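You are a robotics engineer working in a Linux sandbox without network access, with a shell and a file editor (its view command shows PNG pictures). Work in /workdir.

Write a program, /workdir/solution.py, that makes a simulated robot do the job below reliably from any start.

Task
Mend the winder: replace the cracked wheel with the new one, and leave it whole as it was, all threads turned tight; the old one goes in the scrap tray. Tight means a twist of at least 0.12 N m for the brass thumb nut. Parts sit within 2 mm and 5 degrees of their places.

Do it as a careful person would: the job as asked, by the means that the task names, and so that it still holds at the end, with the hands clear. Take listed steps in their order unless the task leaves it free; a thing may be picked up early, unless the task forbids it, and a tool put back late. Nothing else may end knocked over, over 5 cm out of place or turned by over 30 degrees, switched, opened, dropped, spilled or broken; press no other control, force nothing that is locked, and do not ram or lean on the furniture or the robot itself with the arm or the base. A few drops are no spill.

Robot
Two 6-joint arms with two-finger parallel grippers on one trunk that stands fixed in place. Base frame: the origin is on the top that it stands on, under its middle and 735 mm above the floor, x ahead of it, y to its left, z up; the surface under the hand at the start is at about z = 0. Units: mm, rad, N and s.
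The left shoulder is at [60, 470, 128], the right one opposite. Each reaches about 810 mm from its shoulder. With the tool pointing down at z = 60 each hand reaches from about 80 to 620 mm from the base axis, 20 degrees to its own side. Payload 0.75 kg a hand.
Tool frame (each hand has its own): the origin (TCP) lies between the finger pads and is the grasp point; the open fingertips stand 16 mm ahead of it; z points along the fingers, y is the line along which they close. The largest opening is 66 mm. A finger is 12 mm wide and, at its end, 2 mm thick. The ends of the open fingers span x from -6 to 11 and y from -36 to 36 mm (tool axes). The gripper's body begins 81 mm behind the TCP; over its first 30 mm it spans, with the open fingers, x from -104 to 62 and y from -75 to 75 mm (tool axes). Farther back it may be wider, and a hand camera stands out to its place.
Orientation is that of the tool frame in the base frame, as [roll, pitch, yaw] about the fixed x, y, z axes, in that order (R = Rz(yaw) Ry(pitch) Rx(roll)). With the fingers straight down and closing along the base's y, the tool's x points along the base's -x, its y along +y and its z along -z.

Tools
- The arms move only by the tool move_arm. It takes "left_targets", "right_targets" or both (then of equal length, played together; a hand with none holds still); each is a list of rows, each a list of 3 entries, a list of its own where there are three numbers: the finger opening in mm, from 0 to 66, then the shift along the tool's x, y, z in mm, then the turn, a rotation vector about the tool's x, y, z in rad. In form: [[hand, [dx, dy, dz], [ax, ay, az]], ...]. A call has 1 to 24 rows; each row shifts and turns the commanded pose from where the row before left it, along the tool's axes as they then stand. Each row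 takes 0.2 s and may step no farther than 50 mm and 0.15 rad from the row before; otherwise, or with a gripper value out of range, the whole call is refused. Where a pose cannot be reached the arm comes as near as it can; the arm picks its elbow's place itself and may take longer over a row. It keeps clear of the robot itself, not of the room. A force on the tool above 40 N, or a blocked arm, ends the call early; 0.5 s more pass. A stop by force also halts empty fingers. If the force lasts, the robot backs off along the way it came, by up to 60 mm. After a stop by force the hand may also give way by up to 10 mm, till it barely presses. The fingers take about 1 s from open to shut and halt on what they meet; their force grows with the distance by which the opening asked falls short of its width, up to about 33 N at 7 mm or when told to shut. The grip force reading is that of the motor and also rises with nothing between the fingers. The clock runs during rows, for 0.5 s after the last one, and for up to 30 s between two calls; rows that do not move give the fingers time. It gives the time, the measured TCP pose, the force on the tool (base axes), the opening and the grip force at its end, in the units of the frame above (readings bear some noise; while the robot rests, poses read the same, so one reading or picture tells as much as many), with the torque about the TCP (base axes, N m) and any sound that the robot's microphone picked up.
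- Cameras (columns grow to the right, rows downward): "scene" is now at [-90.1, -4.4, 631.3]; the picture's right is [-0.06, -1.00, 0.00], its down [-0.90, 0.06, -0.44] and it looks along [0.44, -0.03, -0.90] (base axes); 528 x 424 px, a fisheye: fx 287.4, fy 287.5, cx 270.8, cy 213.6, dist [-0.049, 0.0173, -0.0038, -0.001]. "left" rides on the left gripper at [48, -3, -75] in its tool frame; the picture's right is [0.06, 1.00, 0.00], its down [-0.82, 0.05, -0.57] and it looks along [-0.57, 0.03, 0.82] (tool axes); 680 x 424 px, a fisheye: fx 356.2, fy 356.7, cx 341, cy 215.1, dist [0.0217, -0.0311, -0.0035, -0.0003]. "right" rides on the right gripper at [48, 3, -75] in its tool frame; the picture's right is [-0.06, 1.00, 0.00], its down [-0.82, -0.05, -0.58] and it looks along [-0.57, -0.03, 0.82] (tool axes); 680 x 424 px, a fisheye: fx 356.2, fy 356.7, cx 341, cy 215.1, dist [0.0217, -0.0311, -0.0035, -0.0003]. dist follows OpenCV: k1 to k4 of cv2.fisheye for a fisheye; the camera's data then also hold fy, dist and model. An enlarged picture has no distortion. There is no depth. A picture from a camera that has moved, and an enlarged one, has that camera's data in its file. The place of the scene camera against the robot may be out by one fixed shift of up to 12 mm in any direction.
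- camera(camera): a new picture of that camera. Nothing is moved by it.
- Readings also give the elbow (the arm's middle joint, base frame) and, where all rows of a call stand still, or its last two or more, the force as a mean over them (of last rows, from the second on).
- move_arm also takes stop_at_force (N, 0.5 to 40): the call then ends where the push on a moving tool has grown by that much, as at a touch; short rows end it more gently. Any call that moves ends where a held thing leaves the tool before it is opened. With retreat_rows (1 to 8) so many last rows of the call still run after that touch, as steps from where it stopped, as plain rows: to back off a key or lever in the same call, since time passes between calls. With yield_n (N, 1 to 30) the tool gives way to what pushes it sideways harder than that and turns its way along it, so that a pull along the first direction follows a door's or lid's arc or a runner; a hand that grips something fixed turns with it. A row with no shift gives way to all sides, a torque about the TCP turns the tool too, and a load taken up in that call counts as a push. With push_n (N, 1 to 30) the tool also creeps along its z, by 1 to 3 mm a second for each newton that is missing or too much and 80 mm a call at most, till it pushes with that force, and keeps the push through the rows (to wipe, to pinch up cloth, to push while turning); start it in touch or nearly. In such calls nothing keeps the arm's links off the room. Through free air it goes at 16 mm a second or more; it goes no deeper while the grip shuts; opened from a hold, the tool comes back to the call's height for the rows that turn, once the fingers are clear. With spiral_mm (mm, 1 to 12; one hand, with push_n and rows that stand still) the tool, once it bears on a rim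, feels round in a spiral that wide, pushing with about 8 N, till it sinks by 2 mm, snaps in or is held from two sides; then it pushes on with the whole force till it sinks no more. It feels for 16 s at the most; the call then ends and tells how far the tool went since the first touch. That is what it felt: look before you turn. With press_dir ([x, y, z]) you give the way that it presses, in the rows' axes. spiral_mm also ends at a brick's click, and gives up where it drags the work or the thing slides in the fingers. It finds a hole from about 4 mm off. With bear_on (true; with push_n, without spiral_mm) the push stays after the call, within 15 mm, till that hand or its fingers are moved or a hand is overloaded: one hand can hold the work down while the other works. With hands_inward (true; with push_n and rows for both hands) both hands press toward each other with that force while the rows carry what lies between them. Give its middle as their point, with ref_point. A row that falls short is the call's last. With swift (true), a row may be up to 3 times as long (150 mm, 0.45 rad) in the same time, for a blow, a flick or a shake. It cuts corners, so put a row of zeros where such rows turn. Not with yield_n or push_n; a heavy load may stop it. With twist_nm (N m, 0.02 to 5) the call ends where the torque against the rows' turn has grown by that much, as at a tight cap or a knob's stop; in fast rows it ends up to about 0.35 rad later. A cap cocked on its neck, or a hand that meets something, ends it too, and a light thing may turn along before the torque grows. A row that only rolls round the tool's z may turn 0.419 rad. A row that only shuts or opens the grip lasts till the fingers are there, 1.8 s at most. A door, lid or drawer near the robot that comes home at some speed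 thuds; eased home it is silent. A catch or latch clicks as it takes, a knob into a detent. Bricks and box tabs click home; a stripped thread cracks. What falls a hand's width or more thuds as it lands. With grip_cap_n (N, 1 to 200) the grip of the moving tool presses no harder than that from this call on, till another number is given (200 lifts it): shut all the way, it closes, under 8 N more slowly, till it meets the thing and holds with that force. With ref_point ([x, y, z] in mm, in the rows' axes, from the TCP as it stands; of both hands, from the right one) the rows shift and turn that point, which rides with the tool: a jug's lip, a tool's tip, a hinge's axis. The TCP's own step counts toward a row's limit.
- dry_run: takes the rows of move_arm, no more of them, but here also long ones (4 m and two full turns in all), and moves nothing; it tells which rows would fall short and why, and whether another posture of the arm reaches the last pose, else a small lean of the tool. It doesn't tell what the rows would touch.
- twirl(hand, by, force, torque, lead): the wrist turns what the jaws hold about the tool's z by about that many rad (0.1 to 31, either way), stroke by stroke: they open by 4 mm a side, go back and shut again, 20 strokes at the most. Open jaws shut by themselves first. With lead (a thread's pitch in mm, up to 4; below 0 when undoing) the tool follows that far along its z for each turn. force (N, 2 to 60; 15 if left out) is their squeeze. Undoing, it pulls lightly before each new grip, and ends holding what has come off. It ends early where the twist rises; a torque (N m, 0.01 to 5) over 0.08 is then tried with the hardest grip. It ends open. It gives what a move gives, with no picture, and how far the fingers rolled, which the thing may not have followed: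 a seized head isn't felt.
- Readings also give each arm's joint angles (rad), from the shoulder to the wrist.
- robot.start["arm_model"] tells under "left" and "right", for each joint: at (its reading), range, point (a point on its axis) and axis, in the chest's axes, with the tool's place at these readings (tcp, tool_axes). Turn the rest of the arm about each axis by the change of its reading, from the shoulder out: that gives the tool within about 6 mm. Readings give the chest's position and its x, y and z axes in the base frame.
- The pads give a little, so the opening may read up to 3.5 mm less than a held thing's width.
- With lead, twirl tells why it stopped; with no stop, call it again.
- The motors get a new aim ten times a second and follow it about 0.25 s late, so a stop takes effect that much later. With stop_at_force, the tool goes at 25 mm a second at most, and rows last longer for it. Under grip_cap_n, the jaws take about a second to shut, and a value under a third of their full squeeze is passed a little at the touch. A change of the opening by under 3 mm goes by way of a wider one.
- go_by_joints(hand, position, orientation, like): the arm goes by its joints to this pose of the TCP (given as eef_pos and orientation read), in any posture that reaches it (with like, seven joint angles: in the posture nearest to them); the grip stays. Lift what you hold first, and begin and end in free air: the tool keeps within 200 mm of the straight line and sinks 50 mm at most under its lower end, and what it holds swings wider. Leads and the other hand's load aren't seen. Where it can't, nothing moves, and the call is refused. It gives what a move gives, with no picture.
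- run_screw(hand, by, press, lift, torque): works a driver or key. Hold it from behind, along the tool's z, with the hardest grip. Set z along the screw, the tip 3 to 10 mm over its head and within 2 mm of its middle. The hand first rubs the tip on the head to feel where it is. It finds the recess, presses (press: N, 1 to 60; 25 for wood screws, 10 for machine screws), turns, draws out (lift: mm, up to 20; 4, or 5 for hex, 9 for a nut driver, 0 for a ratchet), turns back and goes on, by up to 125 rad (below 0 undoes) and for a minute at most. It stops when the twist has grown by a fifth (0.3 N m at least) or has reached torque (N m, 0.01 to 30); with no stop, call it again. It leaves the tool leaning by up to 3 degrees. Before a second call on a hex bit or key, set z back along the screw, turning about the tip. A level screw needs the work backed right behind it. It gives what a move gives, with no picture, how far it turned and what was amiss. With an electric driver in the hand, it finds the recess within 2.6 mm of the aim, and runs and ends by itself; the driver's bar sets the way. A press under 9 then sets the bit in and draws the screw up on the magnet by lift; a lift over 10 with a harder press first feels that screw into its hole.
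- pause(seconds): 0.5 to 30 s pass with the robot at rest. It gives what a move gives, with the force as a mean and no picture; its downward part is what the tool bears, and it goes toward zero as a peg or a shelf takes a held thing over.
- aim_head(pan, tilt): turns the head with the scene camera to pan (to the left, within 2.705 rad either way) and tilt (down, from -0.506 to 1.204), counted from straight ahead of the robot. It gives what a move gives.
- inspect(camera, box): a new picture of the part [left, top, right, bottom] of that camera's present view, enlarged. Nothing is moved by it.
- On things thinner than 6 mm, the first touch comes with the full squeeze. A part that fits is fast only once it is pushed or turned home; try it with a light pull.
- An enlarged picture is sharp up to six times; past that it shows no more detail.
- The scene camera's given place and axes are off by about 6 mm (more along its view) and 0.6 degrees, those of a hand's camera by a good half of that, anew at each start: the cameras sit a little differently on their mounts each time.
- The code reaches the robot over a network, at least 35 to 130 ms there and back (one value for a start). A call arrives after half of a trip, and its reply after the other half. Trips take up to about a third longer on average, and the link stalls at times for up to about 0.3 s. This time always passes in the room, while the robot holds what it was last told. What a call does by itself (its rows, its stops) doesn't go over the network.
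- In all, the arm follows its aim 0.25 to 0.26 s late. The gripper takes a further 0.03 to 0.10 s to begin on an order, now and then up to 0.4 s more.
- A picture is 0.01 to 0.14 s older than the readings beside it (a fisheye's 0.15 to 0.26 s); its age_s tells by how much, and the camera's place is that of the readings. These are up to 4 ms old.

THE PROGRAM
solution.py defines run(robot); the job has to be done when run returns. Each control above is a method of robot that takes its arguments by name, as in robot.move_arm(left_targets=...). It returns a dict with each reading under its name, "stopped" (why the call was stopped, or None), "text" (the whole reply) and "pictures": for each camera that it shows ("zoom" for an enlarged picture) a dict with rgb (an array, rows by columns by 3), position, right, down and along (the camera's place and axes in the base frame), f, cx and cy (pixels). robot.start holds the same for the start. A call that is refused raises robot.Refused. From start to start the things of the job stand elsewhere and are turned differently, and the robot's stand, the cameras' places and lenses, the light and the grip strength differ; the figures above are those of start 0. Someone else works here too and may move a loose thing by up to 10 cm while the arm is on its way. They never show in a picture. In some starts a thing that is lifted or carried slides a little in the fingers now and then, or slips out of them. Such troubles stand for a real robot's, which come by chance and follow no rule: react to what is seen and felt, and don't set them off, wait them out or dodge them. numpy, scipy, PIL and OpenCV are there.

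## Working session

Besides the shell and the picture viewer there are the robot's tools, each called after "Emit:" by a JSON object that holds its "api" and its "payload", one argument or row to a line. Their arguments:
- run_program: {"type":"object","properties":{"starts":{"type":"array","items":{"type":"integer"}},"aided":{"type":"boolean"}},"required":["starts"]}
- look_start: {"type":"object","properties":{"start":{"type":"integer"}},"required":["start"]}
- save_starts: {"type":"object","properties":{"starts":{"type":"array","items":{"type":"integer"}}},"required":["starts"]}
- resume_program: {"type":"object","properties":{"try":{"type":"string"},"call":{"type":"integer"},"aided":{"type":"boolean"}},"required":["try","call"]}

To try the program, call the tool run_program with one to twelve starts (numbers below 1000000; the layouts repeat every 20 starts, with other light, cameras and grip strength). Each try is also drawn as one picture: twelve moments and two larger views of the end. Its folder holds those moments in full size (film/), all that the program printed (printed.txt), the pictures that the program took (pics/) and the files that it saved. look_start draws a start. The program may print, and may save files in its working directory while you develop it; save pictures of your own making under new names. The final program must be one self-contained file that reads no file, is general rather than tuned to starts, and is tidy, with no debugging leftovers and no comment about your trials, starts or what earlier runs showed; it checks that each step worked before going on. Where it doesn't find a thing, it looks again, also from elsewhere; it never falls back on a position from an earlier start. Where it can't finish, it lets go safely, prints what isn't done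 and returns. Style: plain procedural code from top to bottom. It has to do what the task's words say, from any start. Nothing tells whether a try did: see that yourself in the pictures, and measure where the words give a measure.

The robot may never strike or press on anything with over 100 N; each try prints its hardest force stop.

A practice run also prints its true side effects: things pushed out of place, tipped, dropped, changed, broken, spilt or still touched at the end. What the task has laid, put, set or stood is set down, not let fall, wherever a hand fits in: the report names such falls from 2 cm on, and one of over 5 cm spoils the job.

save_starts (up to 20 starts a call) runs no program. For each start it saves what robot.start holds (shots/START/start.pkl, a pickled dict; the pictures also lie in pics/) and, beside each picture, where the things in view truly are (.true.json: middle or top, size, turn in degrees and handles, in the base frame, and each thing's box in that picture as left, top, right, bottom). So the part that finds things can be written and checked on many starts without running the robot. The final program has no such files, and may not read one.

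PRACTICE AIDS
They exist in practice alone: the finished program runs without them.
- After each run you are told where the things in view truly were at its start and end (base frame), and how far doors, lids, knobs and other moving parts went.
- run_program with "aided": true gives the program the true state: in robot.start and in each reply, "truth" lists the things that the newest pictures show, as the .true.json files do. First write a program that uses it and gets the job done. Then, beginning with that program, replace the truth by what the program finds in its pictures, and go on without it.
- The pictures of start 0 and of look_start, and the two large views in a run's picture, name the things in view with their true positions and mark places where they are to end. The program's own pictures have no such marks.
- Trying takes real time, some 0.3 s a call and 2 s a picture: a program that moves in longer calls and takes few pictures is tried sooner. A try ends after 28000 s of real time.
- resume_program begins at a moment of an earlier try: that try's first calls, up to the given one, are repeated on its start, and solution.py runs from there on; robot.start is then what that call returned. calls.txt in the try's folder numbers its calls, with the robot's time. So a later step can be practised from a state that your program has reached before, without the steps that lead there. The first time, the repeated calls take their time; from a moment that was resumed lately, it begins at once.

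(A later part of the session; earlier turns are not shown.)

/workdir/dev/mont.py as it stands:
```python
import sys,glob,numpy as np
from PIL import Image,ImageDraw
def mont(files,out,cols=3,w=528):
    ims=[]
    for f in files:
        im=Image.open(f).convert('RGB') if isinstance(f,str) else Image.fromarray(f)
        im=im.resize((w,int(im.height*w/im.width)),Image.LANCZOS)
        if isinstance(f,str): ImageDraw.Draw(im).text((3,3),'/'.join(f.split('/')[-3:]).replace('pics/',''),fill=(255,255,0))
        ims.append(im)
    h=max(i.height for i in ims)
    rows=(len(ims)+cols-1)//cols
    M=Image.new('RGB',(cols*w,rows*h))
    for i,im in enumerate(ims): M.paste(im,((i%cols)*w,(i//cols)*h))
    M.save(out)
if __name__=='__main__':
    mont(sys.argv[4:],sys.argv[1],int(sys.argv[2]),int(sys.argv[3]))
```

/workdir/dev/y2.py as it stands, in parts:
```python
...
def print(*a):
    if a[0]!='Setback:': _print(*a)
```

View /workdir/pics/a.png

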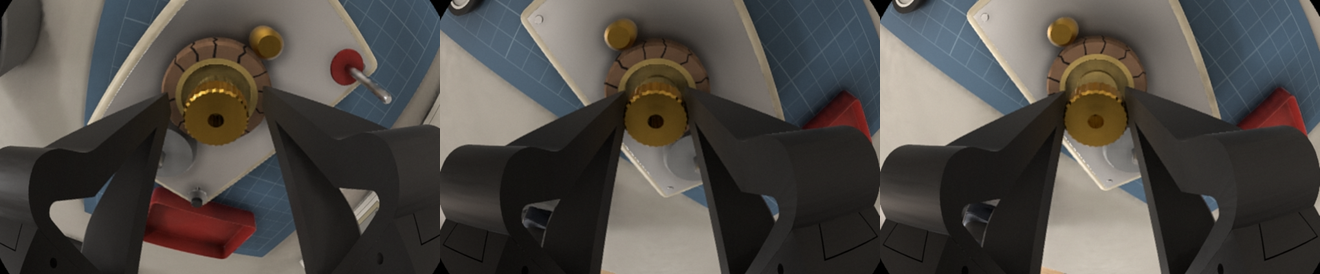

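Emit:
{"api": "run_program", "payload": {
  "starts": [2010,2011,2012,2013,2014,2015,2016,2017,2018,2019]
}}

```text
start 2010: the program ran to its end; ended at 483 s after 438 calls; force stops 0; side effects: none; picture: runs/042_start2010/film.png
truly, at the start (base frame, mm): bench winder middle [302.0, -51.0, 51.0], turned -129.0 degrees; new wheel middle [254.0, 155.0, 13.0], turned -159.0 degrees; brass thumb nut middle [299.0, -42.0, 81.0], turned -129.0 degrees; cracked wheel middle [299.0, -42.0, 66.0], turned -129.0 degrees; scrap top [328.0, -236.0, 10.0], turned -88.0 degrees; scrap tray middle [328.0, -236.0, 18.0], turned -88.0 degrees; winder project board middle [316.0, -61.0, 3.0], turned -88.0 degrees; winder leaflet middle [594.0, -96.0, 133.0], turned -90.0 degrees
truly, at the end (base frame, mm): bench winder middle [296.0, -54.0, 51.0], turned -126.0 degrees; new wheel middle [293.0, -45.0, 66.0], turned -38.0 degrees; brass thumb nut middle [293.0, -46.0, 81.0], turned -107.0 degrees; cracked wheel middle [326.0, -231.0, 17.0], turned -72.0 degrees; scrap top [328.0, -236.0, 10.0], turned -88.0 degrees; scrap tray middle [328.0, -236.0, 18.0], turned -88.0 degrees; winder project board middle [315.0, -61.0, 3.0], turned -88.0 degrees; winder leaflet middle [594.0, -96.0, 133.0], turned -90.0 degrees
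The winder is mended, its nut tight with about 0.30 N m.

start 2011: the program ran to its end; ended at 449 s after 402 calls; force stops 0; side effects: none; picture: runs/042_start2011/film.png
truly, at the start (base frame, mm): bench winder middle [274.0, 69.0, 51.0], turned -108.0 degrees; new wheel middle [353.0, 243.0, 13.0], turned 169.0 degrees; brass thumb nut middle [268.0, 76.0, 81.0], turned -108.0 degrees; cracked wheel middle [268.0, 76.0, 66.0], turned -108.0 degrees; scrap top [317.0, -108.0, 10.0], turned -89.0 degrees; scrap tray middle [317.0, -108.0, 18.0], turned -89.0 degrees; winder project board middle [308.0, 67.0, 3.0], turned -89.0 degrees; winder leaflet middle [589.0, 82.0, 133.0], turned -93.0 degrees
truly, at the end (base frame, mm): bench winder middle [271.0, 74.0, 51.0], turned -112.0 degrees; new wheel middle [265.0, 82.0, 66.0], turned 128.0 degrees; brass thumb nut middle [265.0, 81.0, 81.0], turned 114.0 degrees; cracked wheel middle [314.0, -106.0, 17.0], turned -58.0 degrees; scrap top [316.0, -108.0, 10.0], turned -89.0 degrees; scrap tray middle [316.0, -108.0, 18.0], turned -89.0 degrees; winder project board middle [308.0, 67.0, 3.0], turned -89.0 degrees; winder leaflet middle [589.0, 82.0, 133.0], turned -93.0 degrees
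The winder is mended, its nut tight with about 0.21 N m.

start 2012: the program ran to its end; ended at 464 s after 420 calls; force stops 0; side effects: none; picture: runs/042_start2012/film.png
truly, at the start (base frame, mm): bench winder middle [242.0, -60.0, 51.0], turned -117.0 degrees; new wheel middle [227.0, 151.0, 13.0], turned -155.0 degrees; brass thumb nut middle [238.0, -52.0, 81.0], turned -117.0 degrees; cracked wheel middle [238.0, -52.0, 66.0], turned -117.0 degrees; scrap top [267.0, -256.0, 10.0], turned -87.0 degrees; scrap tray middle [267.0, -256.0, 18.0], turned -87.0 degrees; winder project board middle [253.0, -82.0, 3.0], turned -87.0 degrees; winder leaflet middle [529.0, -83.0, 133.0], turned -86.0 degrees
truly, at the end (base frame, mm): bench winder middle [236.0, -64.0, 51.0], turned -115.0 degrees; new wheel middle [231.0, -56.0, 66.0], turned -174.0 degrees; brass thumb nut middle [230.0, -56.0, 81.0], turned -89.0 degrees; cracked wheel middle [272.0, -259.0, 17.0], turned -59.0 degrees; scrap top [267.0, -256.0, 10.0], turned -87.0 degrees; scrap tray middle [267.0, -256.0, 18.0], turned -87.0 degrees; winder leaflet middle [529.0, -83.0, 133.0], turned -86.0 degrees; winder project board middle [253.0, -82.0, 3.0], turned -87.0 degrees
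The winder is mended, its nut tight with about 0.30 N m.

start 2013: the program ran to its end; ended at 445 s after 403 calls; force stops 0; side effects: none; picture: runs/042_start2013/film.png
truly, at the start (base frame, mm): bench winder middle [234.0, 28.0, 51.0], turned -106.0 degrees; new wheel middle [302.0, 176.0, 13.0], turned -48.0 degrees; brass thumb nut middle [228.0, 35.0, 81.0], turned -106.0 degrees; cracked wheel middle [228.0, 35.0, 66.0], turned -106.0 degrees; scrap top [235.0, -135.0, 10.0], turned -92.0 degrees; scrap tray middle [235.0, -135.0, 18.0], turned -92.0 degrees; winder leaflet middle [511.0, -39.0, 133.0], turned -91.0 degrees; winder project board middle [236.0, 40.0, 3.0], turned -92.0 degrees
truly, at the end (base frame, mm): bench winder middle [232.0, 31.0, 51.0], turned -107.0 degrees; new wheel middle [226.0, 38.0, 66.0], turned -67.0 degrees; brass thumb nut middle [226.0, 38.0, 81.0], turned -105.0 degrees; cracked wheel middle [232.0, -137.0, 17.0], turned -56.0 degrees; scrap top [235.0, -135.0, 10.0], turned -92.0 degrees; scrap tray middle [235.0, -135.0, 18.0], turned -92.0 degrees; winder leaflet middle [511.0, -39.0, 133.0], turned -91.0 degrees; winder project board middle [236.0, 40.0, 3.0], turned -92.0 degrees
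The winder is mended, its nut tight with about 0.26 N m.

start 2014: the program ran to its end; ended at 465 s after 416 calls; force stops 0; side effects: none; picture: runs/042_start2014/film.png
truly, at the start (base frame, mm): bench winder middle [230.0, -58.0, 51.0], turned -91.0 degrees; new wheel middle [212.0, 134.0, 13.0], turned 148.0 degrees; brass thumb nut middle [222.0, -53.0, 81.0], turned -91.0 degrees; cracked wheel middle [222.0, -53.0, 66.0], turned -91.0 degrees; scrap top [370.0, -35.0, 10.0], turned 82.0 degrees; winder project board middle [278.0, -75.0, 3.0], turned -89.0 degrees; scrap tray middle [370.0, -35.0, 18.0], turned 82.0 degrees; winder leaflet middle [562.0, -111.0, 133.0], turned -93.0 degrees
truly, at the end (base frame, mm): bench winder middle [228.0, -60.0, 51.0], turned -90.0 degrees; new wheel middle [220.0, -55.0, 66.0], turned 134.0 degrees; brass thumb nut middle [220.0, -55.0, 81.0], turned -45.0 degrees; cracked wheel middle [369.0, -35.0, 17.0], turned -48.0 degrees; scrap top [370.0, -35.0, 10.0], turned 82.0 degrees; winder leaflet middle [562.0, -111.0, 133.0], turned -93.0 degrees; winder project board middle [278.0, -75.0, 3.0], turned -89.0 degrees; scrap tray middle [370.0, -35.0, 18.0], turned 82.0 degrees
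Setback: the new wheel is not where it was expected
The winder is mended, its nut tight with about 0.29 N m.

start 2015: the program ran to its end; ended at 470 s after 377 calls; force stops 0; side effects: none; picture: runs/042_start2015/film.png
truly, at the start (base frame, mm): bench winder middle [191.0, 75.0, 51.0], turned -98.0 degrees; new wheel middle [366.0, 104.0, 13.0], turned 97.0 degrees; brass thumb nut middle [184.0, 81.0, 81.0], turned -98.0 degrees; cracked wheel middle [184.0, 81.0, 66.0], turned -98.0 degrees; scrap top [253.0, -107.0, 10.0], turned -92.0 degrees; scrap tray middle [253.0, -107.0, 18.0], turned -92.0 degrees; winder leaflet middle [530.0, 64.0, 133.0], turned -89.0 degrees; winder project board middle [255.0, 68.0, 3.0], turned -92.0 degrees
truly, at the end (base frame, mm): bench winder middle [186.0, 80.0, 51.0], turned -102.0 degrees; new wheel middle [179.0, 86.0, 66.0], turned 40.0 degrees; brass thumb nut middle [179.0, 87.0, 81.0], turned -89.0 degrees; cracked wheel middle [245.0, -112.0, 17.0], turned -90.0 degrees; scrap top [253.0, -107.0, 10.0], turned -92.0 degrees; scrap tray middle [253.0, -107.0, 18.0], turned -92.0 degrees; winder leaflet middle [530.0, 64.0, 133.0], turned -89.0 degrees; winder project board middle [255.0, 68.0, 3.0], turned -92.0 degrees
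Setback: the new wheel is not where it was expected
The winder is mended, its nut tight with about 0.33 N m.

start 2016: the program ran to its end; ended at 525 s after 459 calls; force stops 0; side effects: none; picture: runs/042_start2016/film.png
truly, at the start (base frame, mm): bench winder middle [368.0, 63.0, 51.0], turned -97.0 degrees; new wheel middle [244.0, 132.0, 13.0], turned -73.0 degrees; brass thumb nut middle [360.0, 69.0, 81.0], turned -97.0 degrees; cracked wheel middle [360.0, 69.0, 66.0], turned -97.0 degrees; scrap top [301.0, -146.0, 10.0], turned -95.0 degrees; scrap tray middle [301.0, -146.0, 18.0], turned -95.0 degrees; winder project board middle [312.0, 29.0, 3.0], turned -95.0 degrees; winder leaflet middle [597.0, -4.0, 133.0], turned -90.0 degrees
truly, at the end (base frame, mm): bench winder middle [361.0, 68.0, 51.0], turned -101.0 degrees; new wheel middle [354.0, 74.0, 66.0], turned -79.0 degrees; brass thumb nut middle [354.0, 74.0, 81.0], turned -92.0 degrees; cracked wheel middle [293.0, -147.0, 17.0], turned 55.0 degrees; scrap top [302.0, -145.0, 10.0], turned -95.0 degrees; scrap tray middle [302.0, -145.0, 18.0], turned -95.0 degrees; winder project board middle [312.0, 29.0, 3.0], turned -95.0 degrees; winder leaflet middle [597.0, -4.0, 133.0], turned -90.0 degrees
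Setback: the cracked wheel leans on the tray's rim
Setback: the new wheel is not where it was expected
The winder is mended, its nut tight with about 0.28 N m.

start 2017: the program ran to its end; ended at 436 s after 407 calls; force stops 0; side effects: none; picture: runs/042_start2017/film.png
truly, at the start (base frame, mm): bench winder middle [239.0, 12.0, 51.0], turned -68.0 degrees; new wheel middle [252.0, 214.0, 13.0], turned 111.0 degrees; brass thumb nut middle [229.0, 14.0, 81.0], turned -68.0 degrees; cracked wheel middle [229.0, 14.0, 66.0], turned -68.0 degrees; scrap top [253.0, -180.0, 10.0], turned -92.0 degrees; winder leaflet middle [529.0, -137.0, 133.0], turned -90.0 degrees; scrap tray middle [253.0, -180.0, 18.0], turned -92.0 degrees; winder project board middle [254.0, -5.0, 3.0], turned -92.0 degrees
truly, at the end (base frame, mm): bench winder middle [222.0, 20.0, 51.0], turned -80.0 degrees; new wheel middle [214.0, 23.0, 66.0], turned 87.0 degrees; brass thumb nut middle [214.0, 23.0, 81.0], turned -32.0 degrees; cracked wheel middle [253.0, -180.0, 17.0], turned -43.0 degrees; scrap top [253.0, -180.0, 10.0], turned -92.0 degrees; scrap tray middle [253.0, -180.0, 18.0], turned -92.0 degrees; winder leaflet middle [529.0, -137.0, 133.0], turned -90.0 degrees; winder project board middle [254.0, -5.0, 3.0], turned -92.0 degrees
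The winder is mended, its nut tight with about 0.29 N m.

start 2018: the program ran to its end; ended at 452 s after 403 calls; force stops 0; side effects: none; picture: runs/042_start2018/film.png
truly, at the start (base frame, mm): bench winder middle [211.0, -48.0, 51.0], turned -75.0 degrees; new wheel middle [168.0, 180.0, 13.0], turned -147.0 degrees; brass thumb nut middle [202.0, -45.0, 81.0], turned -75.0 degrees; cracked wheel middle [202.0, -45.0, 66.0], turned -75.0 degrees; scrap top [264.0, -206.0, 10.0], turned -88.0 degrees; scrap tray middle [264.0, -206.0, 18.0], turned -88.0 degrees; winder project board middle [252.0, -31.0, 3.0], turned -88.0 degrees; winder leaflet middle [530.0, -64.0, 133.0], turned -93.0 degrees
truly, at the end (base frame, mm): bench winder middle [208.0, -51.0, 51.0], turned -77.0 degrees; new wheel middle [198.0, -48.0, 66.0], turned -155.0 degrees; brass thumb nut middle [199.0, -48.0, 81.0], turned -54.0 degrees; cracked wheel middle [261.0, -205.0, 17.0], turned -25.0 degrees; scrap top [264.0, -206.0, 10.0], turned -88.0 degrees; scrap tray middle [264.0, -206.0, 18.0], turned -88.0 degrees; winder leaflet middle [530.0, -64.0, 133.0], turned -93.0 degrees; winder project board middle [252.0, -31.0, 3.0], turned -88.0 degrees
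The winder is mended, its nut tight with about 0.29 N m.

start 2019: the program ran to its end; ended at 446 s after 405 calls; force stops 0; side effects: none; picture: runs/042_start2019/film.png
truly, at the start (base frame, mm): bench winder middle [236.0, -10.0, 51.0], turned -86.0 degrees; new wheel middle [198.0, 214.0, 12.0], turned 170.0 degrees; brass thumb nut middle [228.0, -6.0, 81.0], turned -86.0 degrees; cracked wheel middle [228.0, -6.0, 66.0], turned -86.0 degrees; scrap top [229.0, -212.0, 10.0], turned -93.0 degrees; winder leaflet middle [520.0, 46.0, 133.0], turned -90.0 degrees; scrap tray middle [229.0, -212.0, 18.0], turned -93.0 degrees; winder project board middle [234.0, -37.0, 3.0], turned -93.0 degrees
truly, at the end (base frame, mm): bench winder middle [235.0, -7.0, 51.0], turned -86.0 degrees; new wheel middle [227.0, -3.0, 66.0], turned 158.0 degrees; brass thumb nut middle [226.0, -3.0, 81.0], turned -46.0 degrees; cracked wheel middle [223.0, -215.0, 17.0], turned -39.0 degrees; scrap top [229.0, -212.0, 10.0], turned -93.0 degrees; scrap tray middle [229.0, -212.0, 18.0], turned -93.0 degrees; winder leaflet middle [520.0, 46.0, 133.0], turned -90.0 degrees; winder project board middle [234.0, -37.0, 3.0], turned -93.0 degrees
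The winder is mended, its nut tight with about 0.29 N m.
```

```bash
cd /workdir && python - <<'EOF'
import sys,glob,os,cv2
sys.path.insert(0,'dev')
from mont import mont
ims=[]
for s in (2014,2015,2016):
    F=sorted(glob.glob(f'runs/042_start{s}/pics/*.png'),key=lambda f:int(os.path.basename(f).split('_')[0]))
    Z=[F[i+1] for i,f in enumerate(F[:-1]) if 'scene' in f and 'zoom' in F[i+1]]
    print(s,[os.path.basename(z) for z in Z])
    for z in Z[-7:-2]+Z[-1:]:
        im=cv2.imread(z)[...,::-1];h,w=im.shape[:2];im=im[int(.3*h):int(.72*h),int(.15*w):int(.85*w)].copy()
        cv2.putText(im,f'{s} {os.path.basename(z)[:3]}',(4,24),0,.8,(255,255,0),2);ims.append(im)
mont(ims,'/workdir/pics/a.png',6,260)
EOF
cmp solution.py runs/042_start2019/solution.py && cmp solution.py runs/041_start2000/solution.py && echo same; grep -n "#" solution.py | grep -v "^[0-9]*:# ---" | cut -c1-150; grep -n "print(" solution.py | cut -c1-130
```

```text
2014 ['008_zoom.png', '015_zoom.png', '171_zoom.png', '208_zoom.png', '211_zoom.png', '231_zoom.png', '286_zoom.png', '456_zoom.png']
2015 ['008_zoom.png', '015_zoom.png', '163_zoom.png', '200_zoom.png', '203_zoom.png', '219_zoom.png', '277_zoom.png', '416_zoom.png']
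2016 ['008_zoom.png', '015_zoom.png', '178_zoom.png', '221_zoom.png', '273_zoom.png', '276_zoom.png', '292_zoom.png', '346_zoom.png', '503_zoom.png']
same
16:# The things of the job. A part's frame lies in the middle of its underside.
20:CAPSTAN = (-34, 0, 7, 75)  # x, y, radius, top
25:# "pad" is where along the tool's x it is held, and "match" the least score of its colours that counts.
26:# "faces" lists the circles on its top and, if other, its underside: radius, height, what shows inside and outside.
35:# The robot.
42:# The way of working.
44:BENCH = np.array([270.0, 0.0, 0.0])  # the middle of what both arms reach
45:NUT_REST = (-60.0, -20.0, PLATE_TOP)  # a bare spot on the winder's plate
47:HEADROOM = 19.0  # under a carried part, as the arm sags and the part may slide down in the fingers
48:APPROACH = 95.0  # the hand comes to a part on the bench from this far back
49:SQUEEZE = 10.0  # the fingers are told to shut by this much more than a part's width
50:SWING = 2.5  # the wrist's turn to either side in one stroke
51:TWIST_WANTED, TWIST_LEAST = 0.20, 0.15  # N m beyond the wrist's own friction
53:STEEP = 0.9  # a part that is tilted more than this stands on its rim
54:TURNING_LEAN = -0.6  # with this lean the hand clears the bench both with a part that lies and one that stands
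259:        if any("out of reach" in name for name in arm["reply"]):  # the rows after the one that fell short were dropped
431:# A pattern lists, for places x, y in a thing's frame, a colour, a height and the region there that should show it.
493:# An outline is (points, tangents, colour inside, colour outside); it runs anticlockwise seen from above.
629:    if score > part["match"]:  # glare can wash the colours out, but leaves the edges
685:    # The nut needs some favour, as it glares, and more when it stands, as its face then mirrors the dark mat.
688:    if part is NUT and tilt_of(pose) > STEEP:  # its knurled rim alone tells best which way it faces
762:    # Once seen, they keep their places while a fallen part hides their marks; the hand cameras check them.
920:    if level != spot[2]:  # at the winder's edge, a far view can mistake the one level for the other
928:        # Seen aslant, a standing part looks round whichever way it faces, so the view before has the say.
997:    side = np.sign(from_tray(job, apply(tool, UP * FINGER_REACH)) + 2)  # the tray's wall must not be pinched
1001:        gaps.append(norm(spots[:, :2], axis=1) - radius)  # the trunk
1002:    gaps.append((job["mat_end"] + 25 + 0.7 * z - points[:, 0])[z > 50])  # the leaflet that leans behind the mat
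1006:    strain += 4 * ramp(arm_slopes(arm, raised(backed(tool, APPROACH), 40))[0], 1.75, 2.3)  # a wall may be behind
1026:    angle = 1.4 if part is NUT else np.pi / 2  # the nut stands so low that the hand's camera would meet the mat
1143:        if on_spindle(job, arm["place"]):  # the fingertips keep off the wheel under the nut, and reach below a wheel
1383:        return print("The cracked wheel has slipped into the tray and could not be laid straight.")
1447:            print("Setback:", trouble)
1464:        print("Not done:", words)
1471:                print("The %s hand is not clear yet: %s" % (arm["side"], trouble))
1473:        print("The winder is mended, its nut tight with about %.2f N m." % job["twist"])
```

View /workdir/pics/a.png

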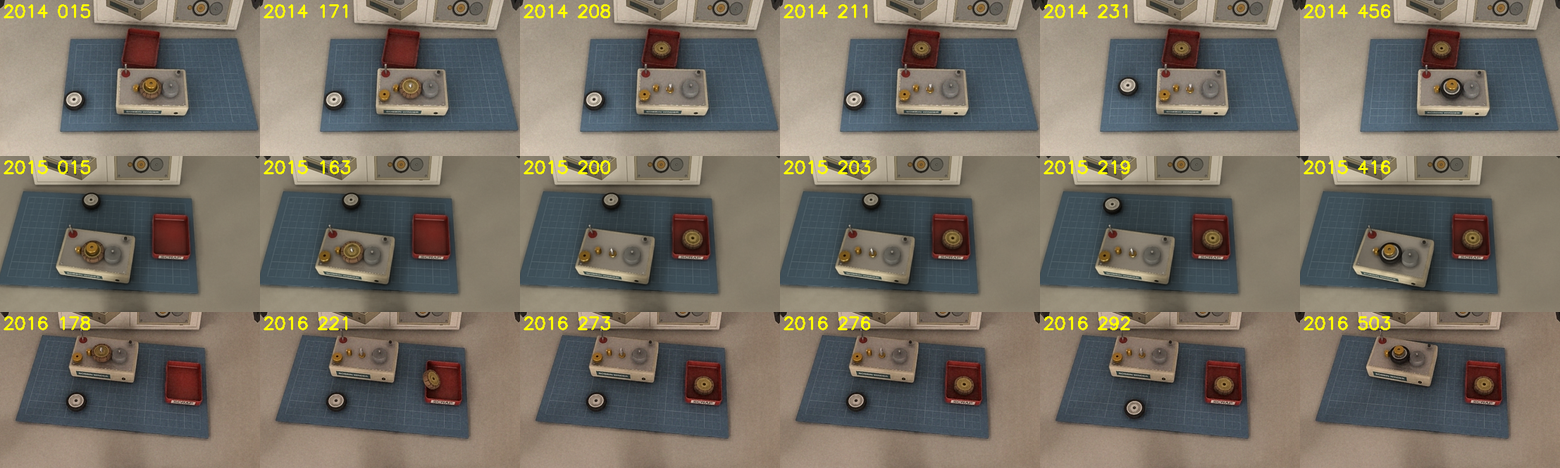

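View /workdir/runs/042_start2016/film.png

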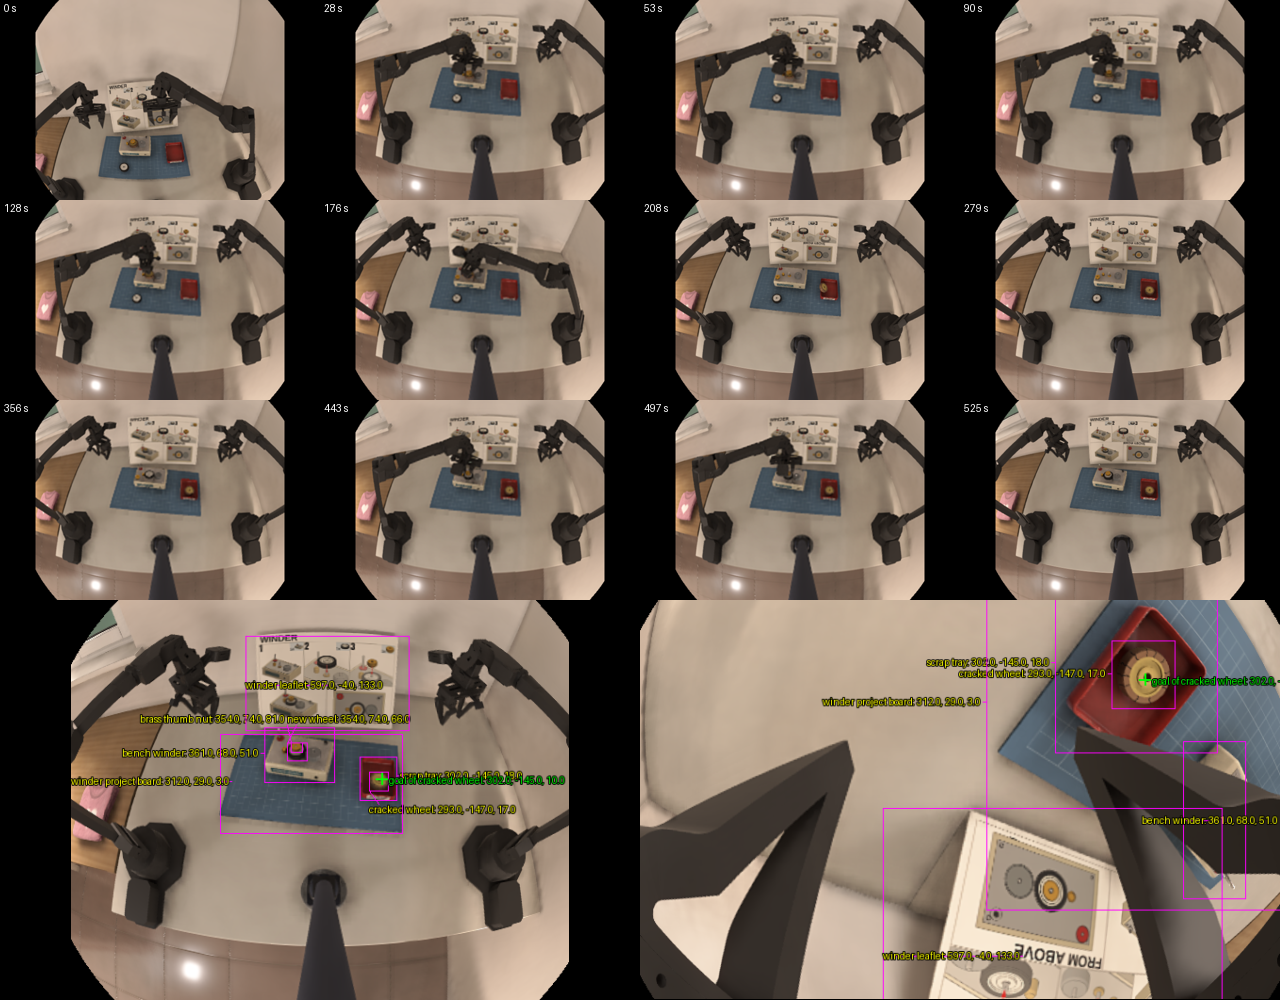

